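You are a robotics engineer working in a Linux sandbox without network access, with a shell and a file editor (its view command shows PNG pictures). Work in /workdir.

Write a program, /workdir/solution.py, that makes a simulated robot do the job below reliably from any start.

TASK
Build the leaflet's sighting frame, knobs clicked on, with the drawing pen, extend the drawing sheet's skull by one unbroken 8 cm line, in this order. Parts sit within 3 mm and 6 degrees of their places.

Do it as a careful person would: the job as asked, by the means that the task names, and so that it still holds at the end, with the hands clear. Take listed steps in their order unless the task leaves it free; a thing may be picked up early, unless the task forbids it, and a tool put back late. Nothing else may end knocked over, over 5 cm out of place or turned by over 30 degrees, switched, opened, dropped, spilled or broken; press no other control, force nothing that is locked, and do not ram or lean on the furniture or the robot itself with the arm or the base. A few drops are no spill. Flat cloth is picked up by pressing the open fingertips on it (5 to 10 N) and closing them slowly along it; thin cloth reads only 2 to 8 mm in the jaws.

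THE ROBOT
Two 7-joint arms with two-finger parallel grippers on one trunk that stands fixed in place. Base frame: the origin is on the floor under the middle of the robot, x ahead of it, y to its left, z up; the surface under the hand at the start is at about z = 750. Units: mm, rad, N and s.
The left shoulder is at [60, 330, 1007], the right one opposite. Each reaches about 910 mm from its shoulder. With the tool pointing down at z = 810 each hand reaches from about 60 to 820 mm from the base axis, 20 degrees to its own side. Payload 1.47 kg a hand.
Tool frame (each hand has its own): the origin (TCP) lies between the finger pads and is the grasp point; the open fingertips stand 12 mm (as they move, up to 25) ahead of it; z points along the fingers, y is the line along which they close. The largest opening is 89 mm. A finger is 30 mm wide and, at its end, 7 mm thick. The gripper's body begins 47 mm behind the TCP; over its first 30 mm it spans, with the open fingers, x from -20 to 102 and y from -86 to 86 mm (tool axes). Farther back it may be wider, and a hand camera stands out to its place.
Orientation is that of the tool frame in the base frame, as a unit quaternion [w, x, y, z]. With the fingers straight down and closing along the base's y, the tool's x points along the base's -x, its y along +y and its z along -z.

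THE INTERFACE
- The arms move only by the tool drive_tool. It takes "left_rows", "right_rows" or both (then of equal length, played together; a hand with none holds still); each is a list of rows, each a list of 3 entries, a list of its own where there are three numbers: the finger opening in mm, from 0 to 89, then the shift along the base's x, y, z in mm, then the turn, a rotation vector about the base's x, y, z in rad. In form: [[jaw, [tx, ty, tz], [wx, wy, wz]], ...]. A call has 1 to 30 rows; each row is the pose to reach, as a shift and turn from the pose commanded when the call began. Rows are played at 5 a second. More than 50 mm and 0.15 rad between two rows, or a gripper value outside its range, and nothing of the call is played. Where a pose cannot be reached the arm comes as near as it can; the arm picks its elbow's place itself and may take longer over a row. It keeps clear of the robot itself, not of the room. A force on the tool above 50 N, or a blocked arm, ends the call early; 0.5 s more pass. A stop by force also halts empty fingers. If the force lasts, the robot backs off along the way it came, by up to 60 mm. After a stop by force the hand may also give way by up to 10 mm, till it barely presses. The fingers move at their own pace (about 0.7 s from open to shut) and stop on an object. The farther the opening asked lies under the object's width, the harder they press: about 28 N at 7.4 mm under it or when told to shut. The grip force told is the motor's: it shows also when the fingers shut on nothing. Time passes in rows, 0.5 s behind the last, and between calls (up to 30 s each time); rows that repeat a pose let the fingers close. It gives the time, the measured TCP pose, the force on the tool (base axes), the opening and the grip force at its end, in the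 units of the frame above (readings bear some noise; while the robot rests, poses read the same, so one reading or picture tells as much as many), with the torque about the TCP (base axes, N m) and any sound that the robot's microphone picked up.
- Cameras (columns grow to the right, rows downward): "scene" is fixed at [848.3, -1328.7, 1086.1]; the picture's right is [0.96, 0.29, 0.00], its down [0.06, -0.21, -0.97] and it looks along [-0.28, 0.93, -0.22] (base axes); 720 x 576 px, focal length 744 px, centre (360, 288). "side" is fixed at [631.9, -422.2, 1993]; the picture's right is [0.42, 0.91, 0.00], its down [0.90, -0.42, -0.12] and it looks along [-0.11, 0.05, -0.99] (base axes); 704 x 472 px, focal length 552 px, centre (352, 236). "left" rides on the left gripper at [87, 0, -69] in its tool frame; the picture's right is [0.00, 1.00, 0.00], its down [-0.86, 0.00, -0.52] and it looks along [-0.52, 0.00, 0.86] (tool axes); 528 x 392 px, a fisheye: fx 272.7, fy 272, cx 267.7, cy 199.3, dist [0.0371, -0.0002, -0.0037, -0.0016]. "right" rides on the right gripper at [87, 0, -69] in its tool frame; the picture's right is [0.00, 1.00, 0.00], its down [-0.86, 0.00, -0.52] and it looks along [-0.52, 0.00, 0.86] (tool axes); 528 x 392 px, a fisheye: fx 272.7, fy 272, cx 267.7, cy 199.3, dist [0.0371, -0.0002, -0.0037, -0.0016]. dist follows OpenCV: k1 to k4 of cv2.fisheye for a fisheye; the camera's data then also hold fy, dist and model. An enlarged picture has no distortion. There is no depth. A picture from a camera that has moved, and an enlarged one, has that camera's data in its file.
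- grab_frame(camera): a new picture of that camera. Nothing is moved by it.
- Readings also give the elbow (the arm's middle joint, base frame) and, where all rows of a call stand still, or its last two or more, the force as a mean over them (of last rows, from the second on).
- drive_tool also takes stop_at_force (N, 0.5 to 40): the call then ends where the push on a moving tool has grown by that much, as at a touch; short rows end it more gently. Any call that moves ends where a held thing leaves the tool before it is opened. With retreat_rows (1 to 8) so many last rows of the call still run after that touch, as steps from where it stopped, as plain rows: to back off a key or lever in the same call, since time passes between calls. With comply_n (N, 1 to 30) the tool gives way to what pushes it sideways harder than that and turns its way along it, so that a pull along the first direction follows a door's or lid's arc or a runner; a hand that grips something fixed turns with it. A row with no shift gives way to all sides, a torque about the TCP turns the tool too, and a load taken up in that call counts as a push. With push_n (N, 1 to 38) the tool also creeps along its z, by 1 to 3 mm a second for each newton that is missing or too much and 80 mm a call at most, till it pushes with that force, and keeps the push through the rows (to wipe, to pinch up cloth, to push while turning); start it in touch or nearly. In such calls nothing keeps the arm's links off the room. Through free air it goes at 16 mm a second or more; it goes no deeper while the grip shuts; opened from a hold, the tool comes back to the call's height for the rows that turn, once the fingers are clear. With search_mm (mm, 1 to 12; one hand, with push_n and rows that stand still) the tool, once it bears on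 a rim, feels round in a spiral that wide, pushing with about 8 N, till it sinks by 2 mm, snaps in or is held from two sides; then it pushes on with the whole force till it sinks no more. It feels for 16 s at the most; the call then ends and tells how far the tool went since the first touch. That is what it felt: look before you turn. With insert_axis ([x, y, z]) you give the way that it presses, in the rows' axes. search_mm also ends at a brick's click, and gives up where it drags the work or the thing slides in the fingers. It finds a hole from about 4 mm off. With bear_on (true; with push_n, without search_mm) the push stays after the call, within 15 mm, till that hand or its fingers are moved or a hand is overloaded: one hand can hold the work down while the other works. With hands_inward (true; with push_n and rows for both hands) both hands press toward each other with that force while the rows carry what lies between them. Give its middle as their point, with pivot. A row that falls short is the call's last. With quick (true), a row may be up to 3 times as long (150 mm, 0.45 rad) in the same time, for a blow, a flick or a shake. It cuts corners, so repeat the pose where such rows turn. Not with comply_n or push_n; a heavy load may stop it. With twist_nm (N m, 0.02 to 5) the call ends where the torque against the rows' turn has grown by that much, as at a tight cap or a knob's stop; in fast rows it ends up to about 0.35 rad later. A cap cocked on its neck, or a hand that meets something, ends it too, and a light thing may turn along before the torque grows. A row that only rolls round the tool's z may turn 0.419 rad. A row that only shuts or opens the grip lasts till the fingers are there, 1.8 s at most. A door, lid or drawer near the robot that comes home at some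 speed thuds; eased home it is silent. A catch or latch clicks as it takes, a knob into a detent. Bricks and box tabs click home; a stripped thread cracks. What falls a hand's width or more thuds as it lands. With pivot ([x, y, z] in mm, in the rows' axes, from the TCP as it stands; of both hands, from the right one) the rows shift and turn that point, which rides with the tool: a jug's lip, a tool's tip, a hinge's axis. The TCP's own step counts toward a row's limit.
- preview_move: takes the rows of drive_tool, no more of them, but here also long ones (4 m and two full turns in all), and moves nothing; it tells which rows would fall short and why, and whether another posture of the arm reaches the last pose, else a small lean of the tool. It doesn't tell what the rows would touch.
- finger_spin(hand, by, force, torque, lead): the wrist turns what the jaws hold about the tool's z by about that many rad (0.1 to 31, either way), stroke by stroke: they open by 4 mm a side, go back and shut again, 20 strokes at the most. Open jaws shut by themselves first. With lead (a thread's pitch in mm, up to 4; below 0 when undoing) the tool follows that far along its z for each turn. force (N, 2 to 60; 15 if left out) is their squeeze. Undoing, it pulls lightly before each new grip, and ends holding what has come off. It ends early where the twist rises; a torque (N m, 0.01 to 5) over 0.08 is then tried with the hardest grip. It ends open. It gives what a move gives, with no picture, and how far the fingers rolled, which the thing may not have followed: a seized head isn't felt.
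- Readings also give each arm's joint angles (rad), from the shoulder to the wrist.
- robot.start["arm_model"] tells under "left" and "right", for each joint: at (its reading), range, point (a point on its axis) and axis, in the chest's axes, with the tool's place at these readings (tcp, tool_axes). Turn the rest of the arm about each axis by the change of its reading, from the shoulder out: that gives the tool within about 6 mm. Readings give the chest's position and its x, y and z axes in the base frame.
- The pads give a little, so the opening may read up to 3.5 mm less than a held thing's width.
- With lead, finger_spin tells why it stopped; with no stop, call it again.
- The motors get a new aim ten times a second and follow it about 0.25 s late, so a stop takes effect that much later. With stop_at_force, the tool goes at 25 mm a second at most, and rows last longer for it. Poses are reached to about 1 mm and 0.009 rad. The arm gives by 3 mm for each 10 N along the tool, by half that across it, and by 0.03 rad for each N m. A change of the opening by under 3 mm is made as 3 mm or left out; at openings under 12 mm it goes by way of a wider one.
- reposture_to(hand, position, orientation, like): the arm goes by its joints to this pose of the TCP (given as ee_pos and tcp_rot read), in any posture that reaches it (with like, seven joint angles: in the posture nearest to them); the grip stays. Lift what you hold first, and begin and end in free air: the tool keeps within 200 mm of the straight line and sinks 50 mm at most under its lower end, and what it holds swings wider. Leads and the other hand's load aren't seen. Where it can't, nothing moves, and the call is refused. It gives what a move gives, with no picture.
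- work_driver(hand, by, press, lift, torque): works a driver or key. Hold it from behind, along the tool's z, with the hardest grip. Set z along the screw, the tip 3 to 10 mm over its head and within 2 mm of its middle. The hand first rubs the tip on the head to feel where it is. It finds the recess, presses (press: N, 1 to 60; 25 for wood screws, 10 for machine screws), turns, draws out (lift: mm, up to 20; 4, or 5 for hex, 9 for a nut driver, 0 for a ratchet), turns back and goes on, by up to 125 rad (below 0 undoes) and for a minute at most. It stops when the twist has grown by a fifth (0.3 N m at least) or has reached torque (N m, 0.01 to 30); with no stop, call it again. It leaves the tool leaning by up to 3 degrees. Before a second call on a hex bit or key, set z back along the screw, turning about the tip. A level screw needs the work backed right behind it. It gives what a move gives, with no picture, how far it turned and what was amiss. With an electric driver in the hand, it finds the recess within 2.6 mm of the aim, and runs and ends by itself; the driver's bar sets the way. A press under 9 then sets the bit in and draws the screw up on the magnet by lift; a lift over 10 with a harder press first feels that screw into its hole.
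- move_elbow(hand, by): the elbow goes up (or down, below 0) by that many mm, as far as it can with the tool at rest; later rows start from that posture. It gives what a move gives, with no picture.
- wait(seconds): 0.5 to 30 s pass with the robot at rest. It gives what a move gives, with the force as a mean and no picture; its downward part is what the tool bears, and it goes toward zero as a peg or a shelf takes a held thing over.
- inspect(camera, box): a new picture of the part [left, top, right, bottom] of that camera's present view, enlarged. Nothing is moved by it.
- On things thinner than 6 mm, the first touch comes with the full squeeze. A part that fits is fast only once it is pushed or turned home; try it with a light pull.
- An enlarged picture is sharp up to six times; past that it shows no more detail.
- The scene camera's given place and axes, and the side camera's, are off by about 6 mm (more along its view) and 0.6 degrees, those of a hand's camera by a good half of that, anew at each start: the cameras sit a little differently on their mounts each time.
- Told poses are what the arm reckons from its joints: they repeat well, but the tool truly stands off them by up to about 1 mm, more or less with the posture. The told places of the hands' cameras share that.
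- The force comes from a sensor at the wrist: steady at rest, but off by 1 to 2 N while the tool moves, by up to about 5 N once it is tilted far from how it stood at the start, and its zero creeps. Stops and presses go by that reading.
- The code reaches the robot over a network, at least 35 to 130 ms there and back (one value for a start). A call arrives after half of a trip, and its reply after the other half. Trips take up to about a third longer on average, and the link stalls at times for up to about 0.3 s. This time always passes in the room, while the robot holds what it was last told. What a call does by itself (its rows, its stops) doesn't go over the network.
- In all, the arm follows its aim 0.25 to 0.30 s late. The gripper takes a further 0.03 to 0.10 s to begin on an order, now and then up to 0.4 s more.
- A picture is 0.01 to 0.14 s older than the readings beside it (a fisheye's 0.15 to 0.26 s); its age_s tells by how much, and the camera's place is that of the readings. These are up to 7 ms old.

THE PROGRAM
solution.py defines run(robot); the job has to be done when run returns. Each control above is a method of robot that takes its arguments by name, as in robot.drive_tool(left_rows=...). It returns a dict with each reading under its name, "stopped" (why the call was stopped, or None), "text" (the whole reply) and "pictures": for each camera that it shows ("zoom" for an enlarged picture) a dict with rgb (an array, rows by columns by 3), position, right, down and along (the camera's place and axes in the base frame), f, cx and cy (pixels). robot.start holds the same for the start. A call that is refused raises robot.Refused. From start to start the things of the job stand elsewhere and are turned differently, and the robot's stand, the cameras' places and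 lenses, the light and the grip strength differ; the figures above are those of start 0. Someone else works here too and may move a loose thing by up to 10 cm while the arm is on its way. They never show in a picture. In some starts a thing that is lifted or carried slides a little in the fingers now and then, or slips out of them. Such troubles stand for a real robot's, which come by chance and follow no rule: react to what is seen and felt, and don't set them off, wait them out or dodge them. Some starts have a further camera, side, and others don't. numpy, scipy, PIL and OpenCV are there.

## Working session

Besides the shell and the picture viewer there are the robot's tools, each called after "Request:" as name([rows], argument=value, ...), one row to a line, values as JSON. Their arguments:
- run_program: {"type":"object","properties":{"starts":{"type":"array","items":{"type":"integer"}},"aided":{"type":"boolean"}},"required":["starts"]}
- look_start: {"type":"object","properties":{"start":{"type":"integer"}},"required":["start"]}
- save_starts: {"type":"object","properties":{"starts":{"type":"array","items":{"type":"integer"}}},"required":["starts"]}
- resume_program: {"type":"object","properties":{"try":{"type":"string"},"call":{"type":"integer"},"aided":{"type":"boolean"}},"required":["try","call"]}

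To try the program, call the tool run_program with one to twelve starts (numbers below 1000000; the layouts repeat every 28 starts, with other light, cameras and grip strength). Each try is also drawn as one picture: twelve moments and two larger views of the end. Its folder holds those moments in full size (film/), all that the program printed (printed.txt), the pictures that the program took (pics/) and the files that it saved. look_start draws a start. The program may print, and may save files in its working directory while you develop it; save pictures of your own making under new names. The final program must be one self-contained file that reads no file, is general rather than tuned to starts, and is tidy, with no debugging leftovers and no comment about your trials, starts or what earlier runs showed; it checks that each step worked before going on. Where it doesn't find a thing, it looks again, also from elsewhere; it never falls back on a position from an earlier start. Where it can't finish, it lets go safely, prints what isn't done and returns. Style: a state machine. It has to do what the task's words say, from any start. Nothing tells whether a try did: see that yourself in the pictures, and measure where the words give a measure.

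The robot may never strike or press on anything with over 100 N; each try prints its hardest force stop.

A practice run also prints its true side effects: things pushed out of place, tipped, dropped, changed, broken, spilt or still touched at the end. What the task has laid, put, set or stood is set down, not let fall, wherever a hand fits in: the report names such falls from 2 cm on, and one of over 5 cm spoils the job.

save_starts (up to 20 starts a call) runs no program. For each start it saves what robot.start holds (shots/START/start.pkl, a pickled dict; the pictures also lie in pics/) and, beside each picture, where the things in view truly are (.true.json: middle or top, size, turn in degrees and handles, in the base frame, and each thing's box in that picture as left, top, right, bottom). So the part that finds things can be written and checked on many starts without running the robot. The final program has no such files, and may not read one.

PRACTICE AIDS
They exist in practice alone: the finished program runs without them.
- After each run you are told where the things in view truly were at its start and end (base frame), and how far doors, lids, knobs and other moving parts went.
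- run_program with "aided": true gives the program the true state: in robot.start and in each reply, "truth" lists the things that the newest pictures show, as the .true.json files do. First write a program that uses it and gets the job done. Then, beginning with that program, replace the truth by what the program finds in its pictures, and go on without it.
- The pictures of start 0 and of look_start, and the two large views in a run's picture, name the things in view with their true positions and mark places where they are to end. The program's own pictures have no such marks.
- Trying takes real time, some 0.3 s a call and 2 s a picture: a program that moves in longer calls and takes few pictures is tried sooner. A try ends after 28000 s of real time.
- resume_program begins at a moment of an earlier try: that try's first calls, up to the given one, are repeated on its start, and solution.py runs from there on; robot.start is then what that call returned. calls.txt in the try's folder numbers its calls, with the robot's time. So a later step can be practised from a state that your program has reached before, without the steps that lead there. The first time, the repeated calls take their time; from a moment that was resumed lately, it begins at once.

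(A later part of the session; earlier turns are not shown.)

```bash
cd /workdir && cat src/j_job.py
```

```text
# ---------------------------------------------------------------------------- the job

MAX_SETBACKS = 12       # for any one part, counting its detours
PRESS = 2.3             # how far under a top the pen or the fingertips are aimed, which gives about 3.5 N


class Job:
    """The state machine.  Each state is a method that returns the next state, or None at the end."""

    def __init__(self, robot):
        self.robot = robot
        self.arms = [Arm(robot, 'right'), Arm(robot, 'left')]       # the working arm comes first
        self.parked = False                                         # whether the other is out of the way
        self.bench = Bench()
        self.part = self.way = None
        self.setbacks = 0                                           # with this part
        self.misses = 0                                             # of these, since it was last taken
        self.witness = None                                         # the hand that sees how it lies in the jaws
        self.lean = np.zeros(3)                                     # how far its mate stands off its place
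        self.home = None                                            # where the pen lay
        self.lines = []                                             # where its line may go
        self.drawn = False

    def run(self):
        state = self.calibrate
        while state:
            try:
                state = state()
            except (Trouble, self.robot.Refused) as trouble:
                print(f'Setback: {trouble}')
                state = self.after_setback(state)
        self.report()

    def after_setback(self, state):
        self.setbacks += 1
        self.misses += 1
        if state in (self.give_up, self.withdraw):
            return self.withdraw if state == self.give_up else None
        return self.recover if self.setbacks <= MAX_SETBACKS else self.give_up

    def report(self):
        missing = [f'seating the {part.name}' for part in self.bench.parts if part.slot and not part.done]
        missing += ['drawing the line'] * (not self.drawn)
        missing += ['putting the pen back'] * (self.home is not None and not self.bench.pen.done)
        print(f'Not done: {", ".join(missing)}.' if missing else 'The frame is built and the line is drawn.')

    # ------------------------------------------------------------------ getting about

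    @property
    def arm(self):
        return self.arms[0]

    def travel(self, arm, goal):
        """Take a hand, and what it holds, to a pose by a free way; with a load, the last stretch by touch."""
        obstacles = [*self.bench.obstacles(), *self.arms[arm is self.arm].solids()]
        start, end = find_route(arm, goal, np.array(obstacles))
        first, second = (arm.model.forward(joints)[0] for joints in (start, end))
        last = (second - goal)[:3, 3]
        near = shifted(goal, unit(last) * min(norm(last), 35 if arm.part else 0))
        if arm.go(first) or arm.swing(start, end) or arm.go(near) or arm.go(goal, step=10, stop_at_force=5):
            raise Trouble(f'the {arm.side} arm was stopped on its way')

    def park(self, arm):
        side = np.sign(arm.shoulder[1])
        self.travel(arm, hand_down((150, 700 * side, 1150), 0.4 * side))

    def stand_back(self, arm):
        """Take a hand to where it overlooks its own side of the table."""
        self.travel(arm, hand_down((400, 170 if arm.side == 'left' else -220, 1090), 0.0, 0.35))

    def take_turn(self, arm):
        """Make `arm` the working one, with the other parked at its side."""
        if arm is not self.arm:
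            self.arms.reverse()
            self.parked = False
        if not self.parked:
            try:
                self.park(self.arms[1])
            except Blocked:
                self.stand_back(arm)
                self.park(self.arms[1])
            self.parked = True

    def view(self, points, goal):
        """An enlarged picture, of some points and at least 125 mm across, from a tool pose; None if there is none."""
        try:
            self.travel(self.arm, goal)
        except Blocked:
            return None
        return self.arm.zoom(points, max(10, (125 - np.ptp(points, axis=0).max()) / 2))

    # ------------------------------------------------------------------ finding things

    def calibrate(self):
        for arm in self.arms:
            arm.go(at_height(arm.aim, max(arm.aim[2, 3], 1090)))
            if not arm.calibrate():
                raise Trouble(f'the {arm.side} camera does not show its fingers')
        return self.survey

    def survey(self):
        """Look over the table with both hands and find the board, the base and the leaflet."""
        bench, shots, first = self.bench, {}, self.part is None
        self.parked = False
        for arm in self.arms:
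            self.stand_back(arm)
            shots[arm.side] = arm.look()
        self.find_large(bench.board, shots['left'], 100, 300, range(-180, 0, 2))
        self.find_large(bench.base, shots['right'], -150, 330, range(0, 360, 3))
        self.find_large(bench.leaflet, shots['right'], -600, 220, range(-110, -70, 2))
        if first:
            self.find_parts(shots['left'], shots['right'])
        return self.resume

    def find_large(self, thing, shot, y, reach, degrees):
        """Find one of the large things in an overview; one that was found before may have been moved."""
        bench, screens = self.bench, self.arm.screens()
        centre, yaws, old = np.array([400, y, TABLE_Z]), np.radians(degrees), thing.pose
        if old is not None:
            centre, reach, yaws = old[:3, 3], 130, yaw_of(old) + np.radians(range(-45, 46, 3))
        guesses = [T for _, T in OutlineSearch(shot, thing, centre, reach, 3).best(STANDING, yaws, 4)]
        found = best_fit([shot], thing.shape, guesses, ON_A_TOP, screens + bench.screens(thing, *bench.riders(thing)))
        if old is None and found.support < GOOD_FIT:
            raise Trouble(f'the {thing.name} was not found')
        new = levelled(found.pose, TABLE_Z)
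        if old is None or bench.backing(thing, new, shot, screens) > bench.backing(thing, old, shot, screens) + 0.1:
            bench.move(thing, new)

    def find_parts(self, left, right):
        """Take the parts to be in their places on the board; the small ones may stand beside it."""
        bench, board = self.bench, self.bench.board
        parts = [part for part in bench.parts if part.slot]
        board.pose = max(turned_poses(board.pose, 2), key=lambda T: sum(
            best_fit([left], part.shape, [T @ pose(part.slot)], IN_A_SLOT).support for part in parts[:3]))
        for part in parts:
            part.pose = board.pose @ pose(part.slot)
            if part.tint is None or any(search_colour(shot, part.tint, 1.8 * part.height, apply(part.pose, part.middle),
                                                      10 + part.height) for shot in (left, right)):
                continue
            spots = search_colour(right, part.tint, 1.8 * part.height, [400, -150, TABLE_Z] + part.middle, 330)
            spots = [spot for spot in spots if not bench.covers(board, spot)]
            part.pose = flat(*spots[0][:2], TABLE_Z) if spots else None

    def search(self):
        """Look for a part whose place is not known: twice where it was last seen, then twice all over the table."""
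        part = self.part
        near = np.array([600, -50, TABLE_Z]) if part.last_seen is None else np.r_[part.last_seen[:2], TABLE_Z]
        spots = [np.array([x, y, TABLE_Z]) for x in (370, 650) for y in range(-420, 621, 260)]
        spots.sort(key=lambda spot: norm(spot - near))

        def merit(fit):
            return fit.evidence - max(0, norm(fit.pose[:3, 3] - near) - 250) / 3000

        found = Fit(pose(near))
        for places, again, needed in (([near], False, 0.5), ([near], True, 0.5), (spots, False, 0.5), (spots, True, 0.42)):
            for spot in places:
                if merit(found) < needed:
                    found = max([found, *self.look_round(spot, again)], key=merit)
        if merit(found) < 0.35:
            print(f'The {part.name} cannot be found.')
            return self.give_up
        part.pose = settled(part, found.pose, self.bench)
        return self.take_stock

    def look_round(self, spot, again):
        """Close fits of what may be the part round a spot; looking `again` is aslant, and follows fainter leads."""
        part, slant, count = self.part, again * 0.3 * circle(3)[self.setbacks % 3], 6 if again else 3
        self.take_turn(min(self.arms, key=lambda arm: norm(spot - arm.shoulder) - 200 * (arm is self.arm)))
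        wide = self.spot_part(square(spot, SEARCH_REACH), 340, SEARCH_REACH, slant, self.bench.known_places(part))
        leads = [fit for fit in wide[:count] if fit.evidence > max(0.4 - count / 50, wide[0].evidence - count / 30)]
        return [fit for lead in leads for fit in self.spot_part(corners(part, lead.pose), 200, 12, slant, [lead.pose])]

    def spot_part(self, points, distance, reach, slant, hints):
        """Look at some points from two sides; the poses, within `reach` of their middle, that the part may have."""
        distance = max(distance, 1.4 * np.ptp(points[:, :2], axis=0).max() * (reach < SEARCH_REACH))
        shots = [self.view(points, goal) for goal in two_outlooks(self.arm, points, distance, self.bench, slant)]
        spot = np.r_[points.mean(0)[:2], TABLE_Z]
        return guess_poses(shots, self.part, spot, reach, self.bench, hints) if shots and all(shots) else []

    def take_stock(self):
        """A part that was lost may turn out to be in its seat."""
        part, bench = self.part, self.bench
        if part.name == 'knob' and norm(apply(part.pose, part.middle) - apply(bench.seat(part), 13 * UP)) < 4:
            part.pose = bench.seat(part)
            return self.press
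        if part.slot and is_near(part, bench.seat(part), 2.5):
            part.pose, part.done = bench.seat(part), True
        return self.choose

    # ------------------------------------------------------------------ taking a part

    def choose(self):
        """Pick the next part, and the arm and grip that suit both its place and where it goes."""
        part = next((part for part in self.bench.parts if not part.done), None)
        if part is not self.part:
            self.part, self.setbacks, self.misses = part, 0, 0
        if part is None:
            return self.withdraw
        if self.setbacks > MAX_SETBACKS:
            return self.give_up
        if part.pose is None:
            return self.search
        way = self.plan()
        if way is None:
            raise Trouble(f'there is no way to take the {part.name}')
        self.way, part.pose = way, way.starts[0]
        self.take_turn(way.arm)
        return self.approach

    def plan(self):
        """A way for the part.  One that is hemmed in, or was missed again and again, is dragged clear first."""
        bench, part = self.bench, self.part
        planner = Planner(bench, part, part.pose, self.arms)
        if part is bench.pen:
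            way = plan_pen_way(bench, planner.picks(part.pose), part.pose if self.home is None else self.home,
                               not self.drawn)
        else:
            way = planner.way()
        if self.setbacks and not self.arms[1].part and (way is None or self.misses % 4 == 3):
            return plan_drag(bench, part, self.arms) or way
        return way

    def approach(self):
        """Hover over the part and see exactly where it is."""
        arm, part, T = self.arm, self.part, self.part.pose
        hover = over(T @ self.way.grip)
        aside = hover[:3, 1] * np.sign(hover[:3, 1] @ (arm.shoulder - hover[:3, 3]))
        self.travel(arm, shifted(hover, part.peek * aside * (abs(aside[2]) < 0.2)))
        if arm.jaw < WIDE_OPEN:
            arm.set_jaw(WIDE_OPEN)
        views, others = [(arm.zoom(corners(part)), part.shape)], self.bench.screens(part)
        if lean_of(T) > 0.02:
            found = fit_shape(views, T, (2, 2, 0.5, 0.01, 0.01, 0.02), pivot(part, T), others)
            part.pose = found.pose
        else:
            found = fit_shape(views, T, (5, 5, 0.3, 0, 0, 0) if part.tint else IN_A_SLOT, others=others)
            foot = apply(found.pose, 0 * UP if part.peek else part.middle)
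            part.pose = flat(*foot[:2], T[2, 3], yaw_of(found.pose))
        if found.support < GOOD_FIT:
            raise Trouble(f'the {part.name} is not where it was')
        if part is self.bench.pen and self.home is None:
            self.home = part.pose
        return self.drag if self.way.purpose == 'drag' else self.grasp

    def grasp(self):
        arm, part, way = self.arm, self.part, self.way
        goal = part.pose @ way.grip
        arm.set_jaw(way.width + way.play)
        arm.move(backed(goal, STAND_OFF))
        if arm.move(goal, 10, stop_at_force=4):
            if norm((arm.tool - goal)[:3, 3]) > 3:
                raise Trouble(f'the fingers met something beside the {part.name}')
            arm.move(raised(arm.aim, 1))
        arm.set_jaw(0)
        if not -3.5 < arm.opening - way.width < 1.5:
            raise Trouble(f'the fingers missed the {part.name}')
        arm.part, arm.held = part, shifted(inverse(way.grip), apply(inverse(arm.tool), goal[:3, 3]) * (1, 0, 1))
        part.pose, self.misses, self.witness = None, 0, arm
        return self.take_over if self.arms[1].part else self.lift

    def lift(self):
        if self.arm.move(raised(self.arm.aim, 30), 10):
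            raise Trouble(f'the {self.part.name} does not come free')
        return self.use

    def use(self):
        """Go on with the held part."""
        self.take_turn(self.arm)
        if self.way.purpose == 'draw':
            return self.draw if self.lines else self.read_sketch
        return {'seat': self.carry, 'lay': self.lay, 'present': self.present}[self.way.purpose]

    def holds_still(self, close_up=None):
        """Whether the holding hand sees the part about where it was in the jaws; if so, that is noted exactly."""
        arm, part = self.arm, self.part
        shots = [shot for shot in (arm.zoom(corners(part, arm.tool @ arm.held), 15), close_up) if shot]
        found = fit_shape([(shot, part.edge_on or part.shape) for shot in shots], arm.tool @ arm.held,
                          SLID_DOWN if part.name == 'knob' else IN_THE_JAWS, arm.tool)
        held = inverse(arm.tool) @ found.pose
        slide = apply(held @ inverse(arm.held), (0, 0, 20)) - (0, 0, 20)
        if found.support < 0.52 or norm(slide) > 2.8 or norm(turn_between(held, arm.held)) > 0.035:
            return False
        arm.held = held
        return True

    def check_hold(self, close_up=None):
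        if self.witness is self.arm and not self.holds_still(close_up):
            raise Trouble(f'the {self.part.name} has slid in the jaws')

    def let_go(self, rise):
        arm, part = self.arm, self.part
        part.pose, arm.part, self.misses = arm.tool @ arm.held, None, 0
        arm.set_jaw(self.way.width + TIGHT_PLAY)
        arm.move(raised(arm.aim, rise), 20)

    def lay(self):
        """Set the held part down at the end of its way."""
        arm, part, end = self.arm, self.part, self.way.end
        self.travel(arm, raised(end @ inverse(arm.held), 35))
        self.check_hold()
        goal = end @ inverse(arm.held)
        arm.move(raised(goal, 25))
        arm.move(raised(goal, -6), 5, stop_at_force=3)
        if (arm.tool - goal)[2, 3] > 20:
            raise Trouble(f'something is in the way of the {part.name}')
        self.let_go(RISE)
        part.pose = settled(part, end, self.bench)
        self.setbacks += 1
        return self.check if part is self.bench.pen and self.drawn else self.choose

    # ------------------------------------------------------------------ detours

    def drag(self):
        """Draw the part into the open under the closed fingertips."""
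        arm, part, way = self.arm, self.part, self.way
        touch, stroke = part.pose @ way.grip, (way.end - way.starts[0])[:3, 3]
        arm.set_jaw(0)
        arm.move(raised(touch, 10))
        arm.move(raised(touch, -6), 2, stop_at_force=2)
        arm.move(at_height(touch, arm.tool[2, 3] - PRESS))
        arm.move(shifted(arm.aim, stroke), 3, stop_at_force=12)
        arm.move(raised(arm.aim, RISE), 10)
        arm.set_jaw(WIDE_OPEN)
        part.last_seen, part.pose = apply(part.pose, part.middle) + stroke, None
        self.setbacks += 1
        self.misses += 1
        return self.search

    def present(self):
        """Hold the part upright for the other hand, which goes on from here."""
        arm, part = self.arm, self.part
        self.travel(arm, self.way.end @ inverse(arm.held))
        self.check_hold()
        arm.move(self.way.end @ inverse(arm.held))
        part.pose = arm.tool @ arm.held
        self.bench.helper = Thing('helping hand', finger_blocks(arm.opening),
                                  inverse(arm.tool) @ arm.model.solids(arm.joints, self.way.width + TIGHT_PLAY), arm.tool)
        self.arms.reverse()
        return self.choose

    def take_over(self):
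        """Both hands hold the part: the one that brought it lets go."""
        giver = self.arms[1]
        giver.part = self.bench.helper.pose = None
        giver.set_jaw(giver.opening + TIGHT_PLAY)
        giver.move(backed(giver.aim, 90), 15)
        self.parked = False
        return self.lift

    # ------------------------------------------------------------------ seating a part

    def seat(self):
        """The held part's pose in its seat, turned as its way has it."""
        seat = self.bench.seat(self.part)
        return min(turned_poses(seat, self.part.turns), key=lambda T: norm(turn_between(T, self.way.end)))

    def goal(self):
        """Where the tool has to be for the held part to sit in its seat."""
        return shifted(self.seat(), self.lean) @ inverse(self.arm.held)

    def carry(self):
        self.lean = np.zeros(3)
        self.travel(self.arm, raised(self.goal(), self.part.entry + HOVER))
        return self.align

    def align(self):
        """See how the part lies in the jaws and where its seat is, and line them up."""
        arm, part, bench, base = self.arm, self.part, self.bench, self.bench.base
        eye = (arm.tool @ arm.mount)[:3, 3]
        mate = min(part.mates, key=lambda mate: norm(mate.pose[:3, 3] - eye), default=None)
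        mouth = apply(mate.pose, UP * (mate.height - 8)) if mate else apply(self.seat(), UP * part.entry)
        close = arm.zoom([mouth, mouth + HOVER * UP], 18)
        self.check_hold(close)
        views = [(shot, base.shape) for shot in (arm.zoom(corners(base), 5), close) if shot]
        found = fit_shape(views, base.pose, (2, 2, 0.2, 0.001, 0.001, 0.015),
                          others=[*bench.screens(base), *arm.screens()])
        if found.support < GOOD_FIT:
            raise Trouble('the base is not where it was')
        bench.move(base, levelled(found.pose, TABLE_Z))
        if len(part.mates) == 1:
            found = fit_shape([(close, mate.shape)], mate.pose, (1, 1, 0.3, 0.003, 0.003, 0.01), pose(mouth),
                              [*bench.screens(mate), *arm.screens()])
            if found.support > GOOD_FIT:
                top = UP * (mate.height - 8)
                self.lean = (apply(found.pose, top) - apply(bench.seat(mate), top)) * (1, 1, 0)
        arm.move(raised(self.goal(), part.entry + 2), 10)
        return self.insert

    def insert(self):
        """Lower the part until it touches; where it lands on a rim, feel round for the opening."""
        arm, part, goal = self.arm, self.part, self.goal()
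        arm.sounds = ''
        for feel in (True, True, False):
            arm.move(raised(goal, part.fall or -3), 5, stop_at_force=5)
            short = (arm.tool - goal)[2, 3] - part.fall
            if short < (7.5 if part.name == 'knob' else 3.5):
                return self.release
            if feel:
                arm.follow([arm.aim] * 2, push_n=8, search_mm=3, insert_axis=[0, 0, -1])
                arm.move(at_height(goal, arm.tool[2, 3] + 1))
        raise Trouble(f'the {part.name} stops {short:.0f} mm short of its seat')

    def release(self):
        self.let_go(lift_off(self.part))
        self.part.pose = shifted(self.seat(), self.lean)
        return self.press if self.part.name == 'knob' else self.check

    def press(self):
        """Push a knob home with the closed fingertips, taking out the arm's sideways give."""
        part, obstacles = self.part, self.bench.obstacles(self.part)
        tips = Way(turned_poses(part.pose, ROUND), hand_down((0, 0, part.height + fingertip(0))), 0, 0, 0)
        way = next(iter(reachable([tips], [self.arm], obstacles) or reachable([tips], self.arms, obstacles)), None)
        if way is None:
            raise Trouble('the knob is out of reach')
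        arm, touch = way.arm, way.starts[0] @ way.grip
        self.take_turn(arm)
        arm.set_jaw(0)
        self.travel(arm, raised(touch, 12))
        arm.move(raised(touch, -4), 4, stop_at_force=3)
        for _ in range(16):
            if 'snap' in arm.sounds or arm.force[2] > 42:
                break
            arm.move(shifted(arm.aim, [*(touch - arm.tool)[:2, 3], -np.clip(0.3 * (48 - arm.force[2]), 1, 3)]))
        home = 'snap' in arm.sounds or arm.force[2] > 42 and abs(arm.tool - touch)[2, 3] < 2
        arm.move(raised(touch, 40), 4)
        if not home:
            raise Trouble('the knob did not click')
        return self.check

    def check(self):
        """See that the part is where it belongs."""
        arm, part, bench = self.arm, self.part, self.bench
        arm.set_jaw(WIDE_OPEN)
        found = fit_shape([(arm.zoom(corners(part)), part.edge_on or part.shape)], part.pose, JUST_PLACED,
                          pivot(part, part.pose), bench.screens(part))
        placed, part.pose = part.pose, found.pose
        if found.support < GOOD_FIT or not is_near(part, placed, 15 if part is bench.pen else 3):
            raise Trouble(f'the {part.name} is not in its place')
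        part.pose, part.done = placed, True
        return self.choose

    # ------------------------------------------------------------------ drawing

    def read_sheet(self, centre, reach, side=1):
        """A top view of the sheet round a point, taken past the held pen; None if there is none."""
        centre = np.r_[centre[:2], SHEET_Z]
        goal = outlook(self.arm, centre, 270, self.bench.obstacles(), bearing=(0.15, 0.4 * side, 0))
        shot = goal is not None and self.view(square(centre, reach), goal)
        return InkView(shot, centre, reach, self.arm.screens()) if shot else None

    def read_sketch(self):
        """Find the sketch round the pen's place, and the lines that could extend it."""
        for offset, side in product([0 * UP, *140 * circle(6)], (1, -1)):
            wide = self.read_sheet(self.home[:3, 3] + offset, 130, side)
            sketch = wide.sketch() if wide else ()
            close = self.read_sheet(sketch.mean(0), 70, side) if len(sketch) > 500 else None
            sketch = close.sketch() if close else ()
            self.lines = plan_lines(sketch, wide) if close and close.shows_all(sketch) else []
            if self.lines:
                return self.draw
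        raise Trouble('the sketch was not found')

    def draw(self):
        """Stand the pen on the sketch and draw the line in one stroke."""
        arm = self.arm
        stroke = plan_stroke(arm, self.lines, self.bench.obstacles())
        if stroke is None:
            raise Trouble('the pen cannot be brought to the sketch')
        (start, end), T = stroke
        self.travel(arm, raised(T @ inverse(arm.held), 30))
        self.check_hold()
        goal = T @ inverse(arm.held)
        arm.move(raised(goal, 8), 10)
        arm.rest()
        unloaded = arm.force[2]
        arm.move(raised(goal, -8), 1, stop_at_force=2)
        goal = at_height(goal, arm.tool[2, 3] - PRESS)
        arm.move(goal)
        arm.rest()
        if arm.force[2] - unloaded < 1.5:
            raise Trouble('the pen does not bear on the paper')
        self.lines = [(start, end)]
        arm.move(shifted(goal, end - start), 1)
        arm.move(raised(arm.aim, 30), 6)
        return self.check_line

    def check_line(self):
        """See that the ink runs all the way; else the line is taken up where it stops."""
        (start, end), = self.lines
        views = (self.read_sheet((start + end) / 2, 60, side) for side in (1, -1))
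        stops = (view.follow(start, end) for view in views if view)
        stop, heading = next((stop for stop in stops if stop is not None), end), unit(end - start)
        if (end - stop) @ heading > 10:
            self.lines = [(stop - heading, stop + (end - stop) @ heading * heading)]
            raise Trouble('the line stops short')
        self.drawn = True
        return self.go_on

    # ------------------------------------------------------------------ setbacks and endings

    def recover(self):
        """Get clear, and forget where the part was unless it is still held."""
        part = self.part
        if part is None:
            return self.calibrate
        if self.arms[1].part:
            self.retreat(self.arm)
            self.arms.reverse()
            self.bench.helper.pose = None
            self.way = replace(self.way, purpose='present', end=part.pose, width=self.arm.opening)
        arm = self.arm
        if arm.part and arm.opening < 1.5:
            part.pose, arm.part = arm.tool @ arm.held, None
        if part.pose is not None:
            part.last_seen, part.pose = apply(part.pose, part.middle), None
        self.retreat(arm)
        return self.examine if arm.part else self.survey

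    def examine(self):
        """See from the side, with the other hand, how the part lies in the jaws."""
        (arm, other), part = self.arms, self.part
        self.witness = None
        self.take_turn(arm)
        self.travel(arm, hand_down((400, 0.2 * arm.shoulder[1], 1120)))
        centre, closing = arm.tool[:3, 3] - (15 + part.size / 2) * UP, np.array([0, np.sign(other.shoulder[1]), 0])
        goal = outlook(other, centre, 190 + part.size, np.array([*self.bench.obstacles(), *arm.solids()]), 3 * closing)
        if goal is not None:
            self.parked = False
            self.travel(other, goal)
            side, own = (hand.zoom(centre, 20 + 1.3 * part.size) for hand in (other, arm))
            found = fit_held(side, own, part, arm.tool @ arm.held)
            if found.support > GOOD_FIT:
                arm.held, self.witness = inverse(arm.tool) @ found.pose, other
        if self.holds_still():
            self.witness = arm
        return self.survey

    def retreat(self, arm):
        """Take a hand straight up, letting go of all but the part that it carries."""
        arm.sounds = ''
        if not arm.part:
            arm.set_jaw(min(WIDE_OPEN, arm.opening + TIGHT_PLAY))
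        arm.move(raised(arm.aim, np.clip(1000 - arm.aim[2, 3], 60, 150)), 10)
        if not arm.part:
            arm.set_jaw(WIDE_OPEN)

    def resume(self):
        """Go on after a survey.  A hold that neither hand can make out is given up for a new one."""
        if not self.arm.part:
            return self.choose
        return self.go_on if self.witness or not self.part.rests else self.set_down

    def go_on(self):
        """Plan anew from how the part lies in the jaws.  A hold that fails again and again is not kept."""
        arm, part, bench = self.arm, self.part, self.bench
        hold = Way([arm.tool @ arm.held], inverse(arm.held), arm.opening, TIGHT_PLAY, 0, arm)
        can_set_down = part.rests and over_bare_table(arm, bench) is not None
        keep = self.misses < 3 and abs(arm.opening - self.way.width) < 4
        if part is bench.pen:
            way = plan_pen_way(bench, [hold], self.home, keep and not self.drawn)
        else:
            planner = Planner(bench, part, hold.starts[0], self.arms)
            way = planner.way_from(hold, keep) or (None if can_set_down else planner.to_seat([hold]))
        if way is None and not can_set_down:
            raise Trouble(f'there is no way on with the {part.name} as it is held')
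        self.way = way or self.way
        return self.use if way else self.set_down

    def set_down(self):
        """Put the part on the bare table, to take it anew."""
        if not self.lower_load():
            raise Trouble(f'there is no place to set the {self.part.name} down')
        self.part.last_seen, self.part.pose = self.arm.tool[:3, 3], None
        self.setbacks += 1
        return self.search

    def lower_load(self, anywhere=False):
        """Lower the held part until it touches and let go; False if the bare table is out of reach."""
        arm = self.arm
        self.take_turn(arm)
        goal = arm.aim if anywhere else over_bare_table(arm, self.bench)
        if goal is None:
            return False
        self.travel(arm, goal)
        arm.move(at_height(goal, TABLE_Z), 10, stop_at_force=3)
        self.let_go(RISE)
        return True

    def give_up(self):
        """Set down what is held: on the bare table, or else right below."""
        if self.arms[1].part:
            self.arms.reverse()
            self.bench.helper.pose = self.part.pose = None
            self.parked = False
        if self.arm.part and not self.lower_load():
            self.lower_load(anywhere=True)
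        return self.withdraw

    def withdraw(self):
        for arm in self.arms[:1 if self.parked else 2]:
            self.park(arm)
        return None


def run(robot):
    Job(robot).run()
```

```bash
cd /workdir && cat src/h_plan.py
```

```text
# ---------------------------------------------------------------------------- planning

JAW_PLAY = 14.0         # how much wider than a part the jaws open to take it
TIGHT_PLAY = 8.0        # the same for a part that lies, and for letting go
WIDE_OPEN = 88.0
HOVER = 22.0            # how far over the frame a part is held while it is lined up
RISE = 70.0             # how far over a part the hand stops to look at it
STAND_OFF = 40.0        # how much of the way from there goes along the fingers
PITCHES = (0.0, 0.15, -0.15, 0.35, -0.35, 0.6, -0.6, 0.85, -0.85, 1.1, -1.1)
MEETING_POINTS = [(400, 0, 960), (400, 130, 900), (380, -110, 990)]


def over(T):
    """Where the hand stops to look before it goes to T."""
    return raised(backed(T, STAND_OFF), RISE - STAND_OFF)


def strain(arm, T, rise, opening, obstacles):
    """How awkward it is to get between T and `rise` over it; infinite if impossible."""
    hand = T @ hand_solids(opening)
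    if T[2, 2] > 0.3 or gaps(hand, obstacles).min() < 0.5:
        return np.inf
    postures = []
    for dz in (rise, 0):
        postures.append(arm.model.solve(raised(T, dz)))
        if postures[-1] is None:
            return np.inf
    path = [flat(0, 0, dz) @ hand for dz in np.arange(15, rise + 15, 15)]
    path += [P @ hand_solids(opening) for P in (backed(T, STAND_OFF), over(T)) if rise and T[2, 2] > -0.99]
    room = gaps(np.concatenate([*path, arm.model.solids(postures[-1], opening)]), obstacles)
    if room.min() < 0.5:
        return np.inf
    return (2 * np.exp(-room / 8).sum() + 3 * np.exp(-min(map(arm.model.margin, postures)) / 0.15)
            + 0.03 * norm(turn_between(arm.aim, T)))


def turned_poses(T, turns):
    return [T @ pose(turn=UP * 2 * np.pi * k / turns) for k in range(turns)]


def easiest(arm, poses, grip, rise, opening, obstacles):
    """Of several poses of a part, the one that is easiest to come down to, with its strain."""
    strains = [(T, strain(arm, T @ grip, rise, opening, obstacles)) for T in poses]
    return min(strains, key=lambda pair: pair[1], default=(None, np.inf))


def outlook(arm, point, distance, obstacles, slant=0 * UP, bearing=(0.1, 0, 0)):
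    """A tool pose from which the camera looks down at a point, or None.

    `slant` moves the camera off the vertical; `bearing` turns the point off the picture's middle.
    """
    inward = unit((arm.shoulder - point) * (1, 1, 0))
    for lean in np.arange(0, 1.3, 0.25):
        back = unit(UP + slant + lean * inward)
        camera = pose(point + distance * back, np.pi * unit(UP + back)) @ pose(turn=(np.pi, 0, 0))
        poses = [T @ inverse(pose(turn=bearing)) for T in turned_poses(camera, 8)]
        T, cost = easiest(arm, poses, inverse(arm.mount), 0, WIDE_OPEN, obstacles)
        if cost < 1.5:
            return T @ inverse(arm.mount)
    return None


def two_outlooks(arm, points, distance, bench, slant):
    """Tool poses that show points from two sides, with little in the way; none if there are no two."""
    centre, obstacles = points.mean(0), bench.obstacles()
    goals = [outlook(arm, centre, distance, obstacles, slant + side) for side in (0 * UP, *0.5 * circle(6))]

    def back(T):
        return unit((T @ arm.mount)[:3, 3] - centre)

    def hidden(T):
        eye = centre + distance * back(T)
        shares = [shape.hides(apply(inverse(P), points), apply(inverse(P), eye)) for P, shape in bench.screens()]
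        return np.any(shares, axis=0).mean() + 0.3 * norm(back(T) - unit(UP + slant))

    goals = sorted((T for T in goals if T is not None), key=hidden)
    return next(([goals[0], T] for T in goals[1:] if norm(back(T) - back(goals[0])) > 0.3), [])


def within_reach(arm, T):
    """The posture for T, drawn toward the shoulder as far as it takes to be reached."""
    inward = unit((arm.shoulder - T[:3, 3]) * (1, 1, 0))
    postures = (arm.model.solve(shifted(T, distance * inward)) for distance in range(0, 200, 20))
    return next((joints for joints in postures if joints is not None), None)


def find_route(arm, goal, obstacles):
    """Two postures: the hand goes straight to the first, by the joints to the second, then straight to the goal.

    Where it can, it leaves room for its load to slide and swing down.
    """
    carried = np.array([*hand_solids(max(arm.opening, arm.jaw)), *arm.load()])

    def straight_is_clear(end, posture):
        via = arm.model.forward(posture)[0]
        steps = np.linspace(end, via, 2 + int(norm((via - end)[:3, 3]) / 15))
        needed = np.minimum(gaps(end @ carried, obstacles) - 1, 8)
        return np.all(gaps([T @ carried for T in steps], obstacles) >= needed)

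    def swept(posture, hang):
        T = arm.model.forward(posture)[0]
        return [*arm.model.solids(posture, 0)[-2:], *T @ carried, pose(T[:3, 3]) @ upright(10, 10, -hang)]

    for hang, back, z in product((arm.hang(), 1), (0, 100), np.arange(min(arm.aim[2, 3], goal[2, 3]), 1250, 20)):
        vias = (backed(T, back) for T in (arm.aim, goal))
        first, second = (within_reach(arm, at_height(T, max(z, T[2, 3]))) for T in vias)
        first = arm.joints if first is None else first
        if (second is not None and gaps([swept(q, hang) for q in np.linspace(first, second, 40)], obstacles).min() > 20
                and straight_is_clear(arm.aim, first) and straight_is_clear(goal, second)):
            return first, second
    raise Blocked(f'there is no free way for the {arm.side} arm')


# ---------------------------------------------------------------------------- choosing a grip

@dataclass
class Way:
    """How a part gets from where it is to where it goes next."""
    starts: list                    # its equivalent poses; once an arm is chosen, the best alone
    grip: np.ndarray                # the tool in its frame
    width: float
    play: float
    cost: float
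    arm: Arm = None
    end: np.ndarray = None
    purpose: str = 'lay'            # or 'seat', 'present', 'drag' or 'draw'


def stands(T):
    return lean_of(T) < 0.35


def standing_picks(part, T):
    return [Way(turned_poses(P, part.turns), grip, part.width, JAW_PLAY, 0.1 * rank)
            for P in both_ends(part, T) if stands(P) for rank, grip in enumerate(part.grips)]


def low_grip(point, depth, width, yaw, pitch, roll):
    """A tool pose with `point` between the pads, whose lowest corners reach `depth` under it."""
    slope = abs(np.sin(pitch))
    aside = max(0.0, 15 - depth / (2 * slope + 1e-6))
    behind = (depth - (16 - aside) * slope) / np.cos(pitch)
    return hand_down(point, yaw, pitch, roll) @ pose((np.sign(pitch) * aside, 0, behind - fingertip(width)))


def grips_across(part, T, hold, side, pitch):
    """Picks across a part in the pose T at one of its holds, the deepest and squarest first."""
    half, axes = np.diag(part.solids[0])[:3], T[:3, :3].T
    across, upward = sorted(np.delete([0, 1, 2], np.argmax(half + UP)), key=lambda k: abs(axes[k, 2]) + half[k] // 30)
    across, rolls = (1, (0.0, 0.08, -0.08, 0.15, -0.15)) if part.turns == ROUND else (across, (0.0,))
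    closing, width = side * axes[across], 2 * half[across]
    starts = turned_poses(T, part.turns) if abs(T[2, 2]) > 0.999 else [T]
    for share, roll in product((1.0, 0.75, 0.5), rolls):
        depth = share * (min(half[upward], 10) - 1.2 - abs(roll) * (width / 2 + TIGHT_PLAY / 2 + 7.5))
        tool = low_grip(apply(T, hold), depth, width, np.arctan2(-closing[0], closing[1]), pitch,
                        roll + np.arcsin(closing[2]))
        if depth > 1.4:
            yield Way(starts, inverse(T) @ tool, width, TIGHT_PLAY, 1.5 - share + 0.8 * abs(pitch) + 5 * abs(roll))


def loose_picks(part, T, obstacles):
    """For each hold and slant of the hand, the best pick that is clear of the part's own shape and of obstacles."""
    def is_clear(way):
        hand = way.grip @ hand_solids(way.width + way.play)
        return gaps(hand, part.solids).min() > 0.5 and any(gaps(P @ hand, obstacles).min() > 0.5 for P in way.starts)

    found = []
    for P, (rank, hold), side, pitch in product(both_ends(part, T), enumerate(part.holds), (1, -1), PITCHES):
        way = next(filter(is_clear, grips_across(part, P, hold, side, pitch)), None)
        if way and (P[2, 2] > -0.5 or not part.flips):
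            found.append(replace(way, cost=way.cost + 0.2 * rank))
    return found


def reachable(ways, arms, obstacles):
    """The picks that an arm can make, the easiest first.  The first arm is preferred."""
    found = []
    for (rank, arm), way in product(enumerate(arms), ways):
        start, cost = easiest(arm, way.starts, way.grip, RISE, way.width + way.play, obstacles)
        if cost < np.inf:
            found.append(replace(way, starts=[start], arm=arm, cost=way.cost + cost + 0.3 * rank))
    return sorted(found, key=lambda way: way.cost)


def best_way(ways, ends, rise, obstacles, purpose='lay'):
    """Of the reachable picks, the best that also reaches one of the poses `ends`; else None."""
    best = None
    for way in ways:
        if best and way.cost > best.cost - 0.3:
            break
        shut = way.grip @ hand_solids(way.width)
        open_ends = [T for T in ends if gaps(T @ shut, obstacles).min() > 0]
        end, cost = easiest(way.arm, open_ends, way.grip, rise, way.width + TIGHT_PLAY, obstacles)
        if way.cost + cost < (best.cost if best else np.inf):
            best = replace(way, end=end, cost=way.cost + cost, purpose=purpose)
    return best


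def poses_on(spots, part, rests):
    """A part over each of the spots in each of the rests, turned all ways."""
    return [flat(*spot, yaw) @ set_on(part, rest, 0 * UP)
            for spot in spots for rest in rests for yaw in np.arange(8) * np.pi / 4]


def level_rests(part):
    return [T for rest in part.rests for T in turned_poses(rest, 1 if part.turns == ROUND else 2)]


class Planner:
    """Finds the next way for a part of the frame.  Its plans take reachable picks and give a way or None."""

    def __init__(self, bench, part, T, arms):
        self.bench, self.part, self.pose, self.both = bench, part, T, arms
        self.arms = [arm for arm in arms if not arm.part]
        self.around = bench.obstacles(part)                     # in the way of taking it
        self.obstacles = bench.obstacles(part, bench.helper)    # and of putting it down

    def seats_from(self, T):
        return self.to_seat(reachable(standing_picks(self.part, T), self.both, self.obstacles))

    @cached_property
    def spots(self):
        """Free spots of the table from which the part, once it stands there, can be seated."""
        return [spot for spot in self.bench.free_spots(self.part, self.pose)[:7] if self.seats_from(pose(spot))][:4]

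    @cached_property
    def on_base(self):
        """The poses in which it can stand on the base, before the frame, and be seated from there."""
        bench, part = self.bench, self.part
        T = bench.base.pose @ pose((0, -30, 22))
        is_free = gaps(T @ np.array(part.solids), bench.obstacles(part, bench.base)).min() > 15
        return turned_poses(T, part.turns) if is_free and self.seats_from(T) else []

    def way(self):
        """A way to the part's seat; else one that stands it up; else one to where that can be done."""
        part, T = self.part, self.pose
        return (self.to_seat(reachable(standing_picks(part, T), self.arms, self.around)) or self.onward(T)
                or self.to_lie(self.picks(T)))

    def way_from(self, hold, keep):
        """A way on for a held part: to its seat if the hold is one to `keep`, else to where it is taken anew."""
        plans = [self.to_seat, self.to_stand, self.to_other_hand, self.to_lie][0 if keep else 1:]
        return next(filter(None, (plan([hold]) for plan in plans)), None)

    def picks(self, T):
        ways = standing_picks(self.part, T) + loose_picks(self.part, T, self.around)
        return reachable(ways, self.arms, self.around)

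    def onward(self, T):
        ways = self.picks(T)
        if stands(T):
            return self.to_seat(ways) or self.to_stand(ways) or self.to_other_hand(ways)
        if self.part.rights:
            return self.to_stand(ways) or self.to_seat(ways)
        return self.to_seat(ways) or self.to_other_hand(ways) or self.to_stand(ways)

    def to_seat(self, ways):
        seats = turned_poses(raised(self.bench.seat(self.part), self.part.fall), self.part.turns)
        return best_way(ways, seats, lift_off(self.part), self.obstacles, 'seat')

    def to_stand(self, ways):
        """Stand the part on the bare table, or else on the base, unless it is too thin for that."""
        if not self.part.rests:
            return None
        on_table = poses_on(self.spots, self.part, tipped({0, self.part.rights}))
        return best_way(ways, on_table, RISE, self.obstacles) or best_way(ways, self.on_base, RISE, self.obstacles)

    def to_other_hand(self, ways):
        """Hold the part up, upright, for the other hand to take it on from there."""
        part, ends = self.part, poses_on(MEETING_POINTS, self.part, [STANDING])
        takes = [T @ grip @ hand_solids(part.width + JAW_PLAY)
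                 for T in turned_poses(STANDING, part.turns) for grip in part.grips]
        ways = [way for way in ways if self.bench.helper.pose is None and any(
            gaps(way.grip @ hand_solids(way.width + way.play), take).min() > 2 for take in takes)]
        for plan, way in product((self.to_seat, self.to_stand), ways[:12]):
            giver, taker, opening = way.arm, self.both[way.arm is self.both[0]], way.width + TIGHT_PLAY
            costs = [sum(strain(giver, backed(T @ way.grip, back), 0, opening, self.obstacles) for back in (0, 90))
                     for T in ends]
            for T in [ends[k] for k in np.argsort(costs)[:6] if costs[k] < 3]:
                around = np.array([*self.obstacles, *giver.model.solids(giver.model.solve(T @ way.grip), opening + 4)])
                if plan(reachable(standing_picks(part, T), [taker], around)):
                    return replace(way, end=T, purpose='present')
        return None

    def to_lie(self, ways):
        """Lay the part on the bare table where it can be taken onward."""
        ends = poses_on(self.spots, self.part, level_rests(self.part))
        moves = (best_way(ways, [T], RISE, self.obstacles) for T in ends)
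        return next((way for way in moves if way and self.onward(way.end)), None)


def over_bare_table(arm, bench):
    """A pose from which the hand can lower its load, however that hangs, onto the bare table; or None."""
    poses = [hand_down(spot + 50 * UP, yaw, pitch) for spot in bench.free_spots(arm.part, arm.tool)
             for yaw in np.arange(8) * np.pi / 4 for pitch in (0.0, 0.3, 0.6, 0.9)]
    costs = [strain(arm, T, arm.hang(), arm.opening + TIGHT_PLAY, bench.obstacles()) + 3 * T[2, 2] for T in poses]
    return raised(poses[np.argmin(costs)], arm.hang() - 30) if min(costs, default=np.inf) < np.inf else None


def fingertips_on(point, heading):
    """Poses of the closed hand that touch a point with the fingertips' front edge, and how far they reach back."""
    yaw, tip = np.arctan2(heading[1], heading[0]), fingertip(0)
    level = [(hand_down(point - lead * heading + tip * UP, yaw + turn), 2 * lead)
             for turn, lead in ((0, 12), (np.pi, 12), (np.pi / 2, 5), (-np.pi / 2, 5))]
    leaning = [(hand_down(point, yaw + turn, pitch) @ pose((np.sign(pitch) * 15, 0, -tip)), 5)
               for turn in np.arange(8) * np.pi / 4 for pitch in (0.4, -0.4, 0.75)]
    return level + leaning


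def plan_drag(bench, part, arms):
    """A stroke of the closed fingertips on top of a part that draws it into the open; None if there is none.

    A part that rolls falls behind the fingertips, which limits the stroke.
    """
    T, obstacles, ways = part.pose, bench.obstacles(part), []
    points = apply(T, part.lattice(np.linspace(-1, 1, 9)))
    foot = points[points[:, 2].argmin()]
    for heading, far in product(circle(16), (20, 42)):
        rooms = np.array([gaps(shifted(T, step * heading) @ np.array(part.solids), obstacles)
                          for step in np.linspace(0, far, 4)])
        ahead = foot + (far + 10) * heading
        if np.any(rooms < np.minimum(rooms[0], 2) - 1) or bench.level(ahead) < bench.level(foot):
            continue
        crowding = 10 * np.exp(-rooms[-1] / 20).sum() + 40 * np.exp((TABLE_FRONT - ahead[0]) / 50) - far / 40
        rolls = (part.turns == ROUND) * norm(np.cross(T[:3, 2], heading))
        for hold in apply(T, part.holds[:3]):
            top = np.r_[hold[:2], points[norm(points[:, :2] - hold[:2]) < 18, 2].max() + 1]
            for tool, span in fingertips_on(top, heading):
                cost = crowding + max(0, rolls * far / 2 - span) / 4 + tool[2, 2]
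                ways.append(Way([T], inverse(T) @ tool, 0, 0, cost, end=shifted(T, far * heading)))
    strokes = (best_way(reachable([way], arms, obstacles), [way.end], RISE, obstacles, 'drag')
               for way in sorted(ways, key=lambda way: way.cost))
    return next(filter(None, strokes), None)


def lift_off(part):
    """How far the hand rises from a part's seat to be clear of the frame."""
    return max(60, part.entry + HOVER - part.fall)


# ---------------------------------------------------------------------------- the line

LINE_LENGTH = 84.0      # 1 mm of it lies on the sketch, and the tip trails the hand by up to 3 mm


def plan_pen_way(bench, ways, home, write):
    """Of the ways to hold the pen, one that can write with it, or else put it back at `home`."""
    obstacles = bench.obstacles(bench.pen)
    return (best_way(ways, turned_poses(flat(*home[:2, 3], SHEET_Z), 24 if write else 0), 30, obstacles, 'draw')
            or best_way(ways, turned_poses(home, 36), RISE, obstacles))


def plan_lines(sketch, view):
    """Lines that carry on a sketch's loose end over blank paper, the least bent first."""
    end, heading = loose_end(sketch)
    start, lines = end - heading, []
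    for bend in sorted(np.arange(-1.2, 1.21, 0.2), key=abs):
        finish = start + apply(pose(turn=UP * bend), LINE_LENGTH * heading)
        crosses = norm(strip(start, finish, 8, 0.2)[::5, :1] - sketch[::4]).min() < 3
        if not crosses and not view.at(view.no_paper, strip(start, finish, -8, 8)).any():
            lines.append((start, finish))
    return lines


def plan_stroke(arm, lines, obstacles):
    """The best of the lines and the pen's pose at its start; None if none can be drawn.

    The pen is drawn nearly along the jaws' closing line: across it, it would swivel in the pads.
    """
    grip, best, least = inverse(arm.held), None, np.inf
    for rank, (start, end) in enumerate(lines):
        for T in turned_poses(pose(start), 48):
            askew = norm(np.cross((T @ grip)[:3, 1], unit(end - start)))
            cost = 0.1 * rank + 4 * askew
            if askew < 0.4 and cost < least:
                cost += sum(strain(arm, shifted(T, way) @ grip, 30, arm.opening, obstacles) for way in (0, end - start))
                if cost < least:
                    best, least = ((start, end), T), cost
    return best
```

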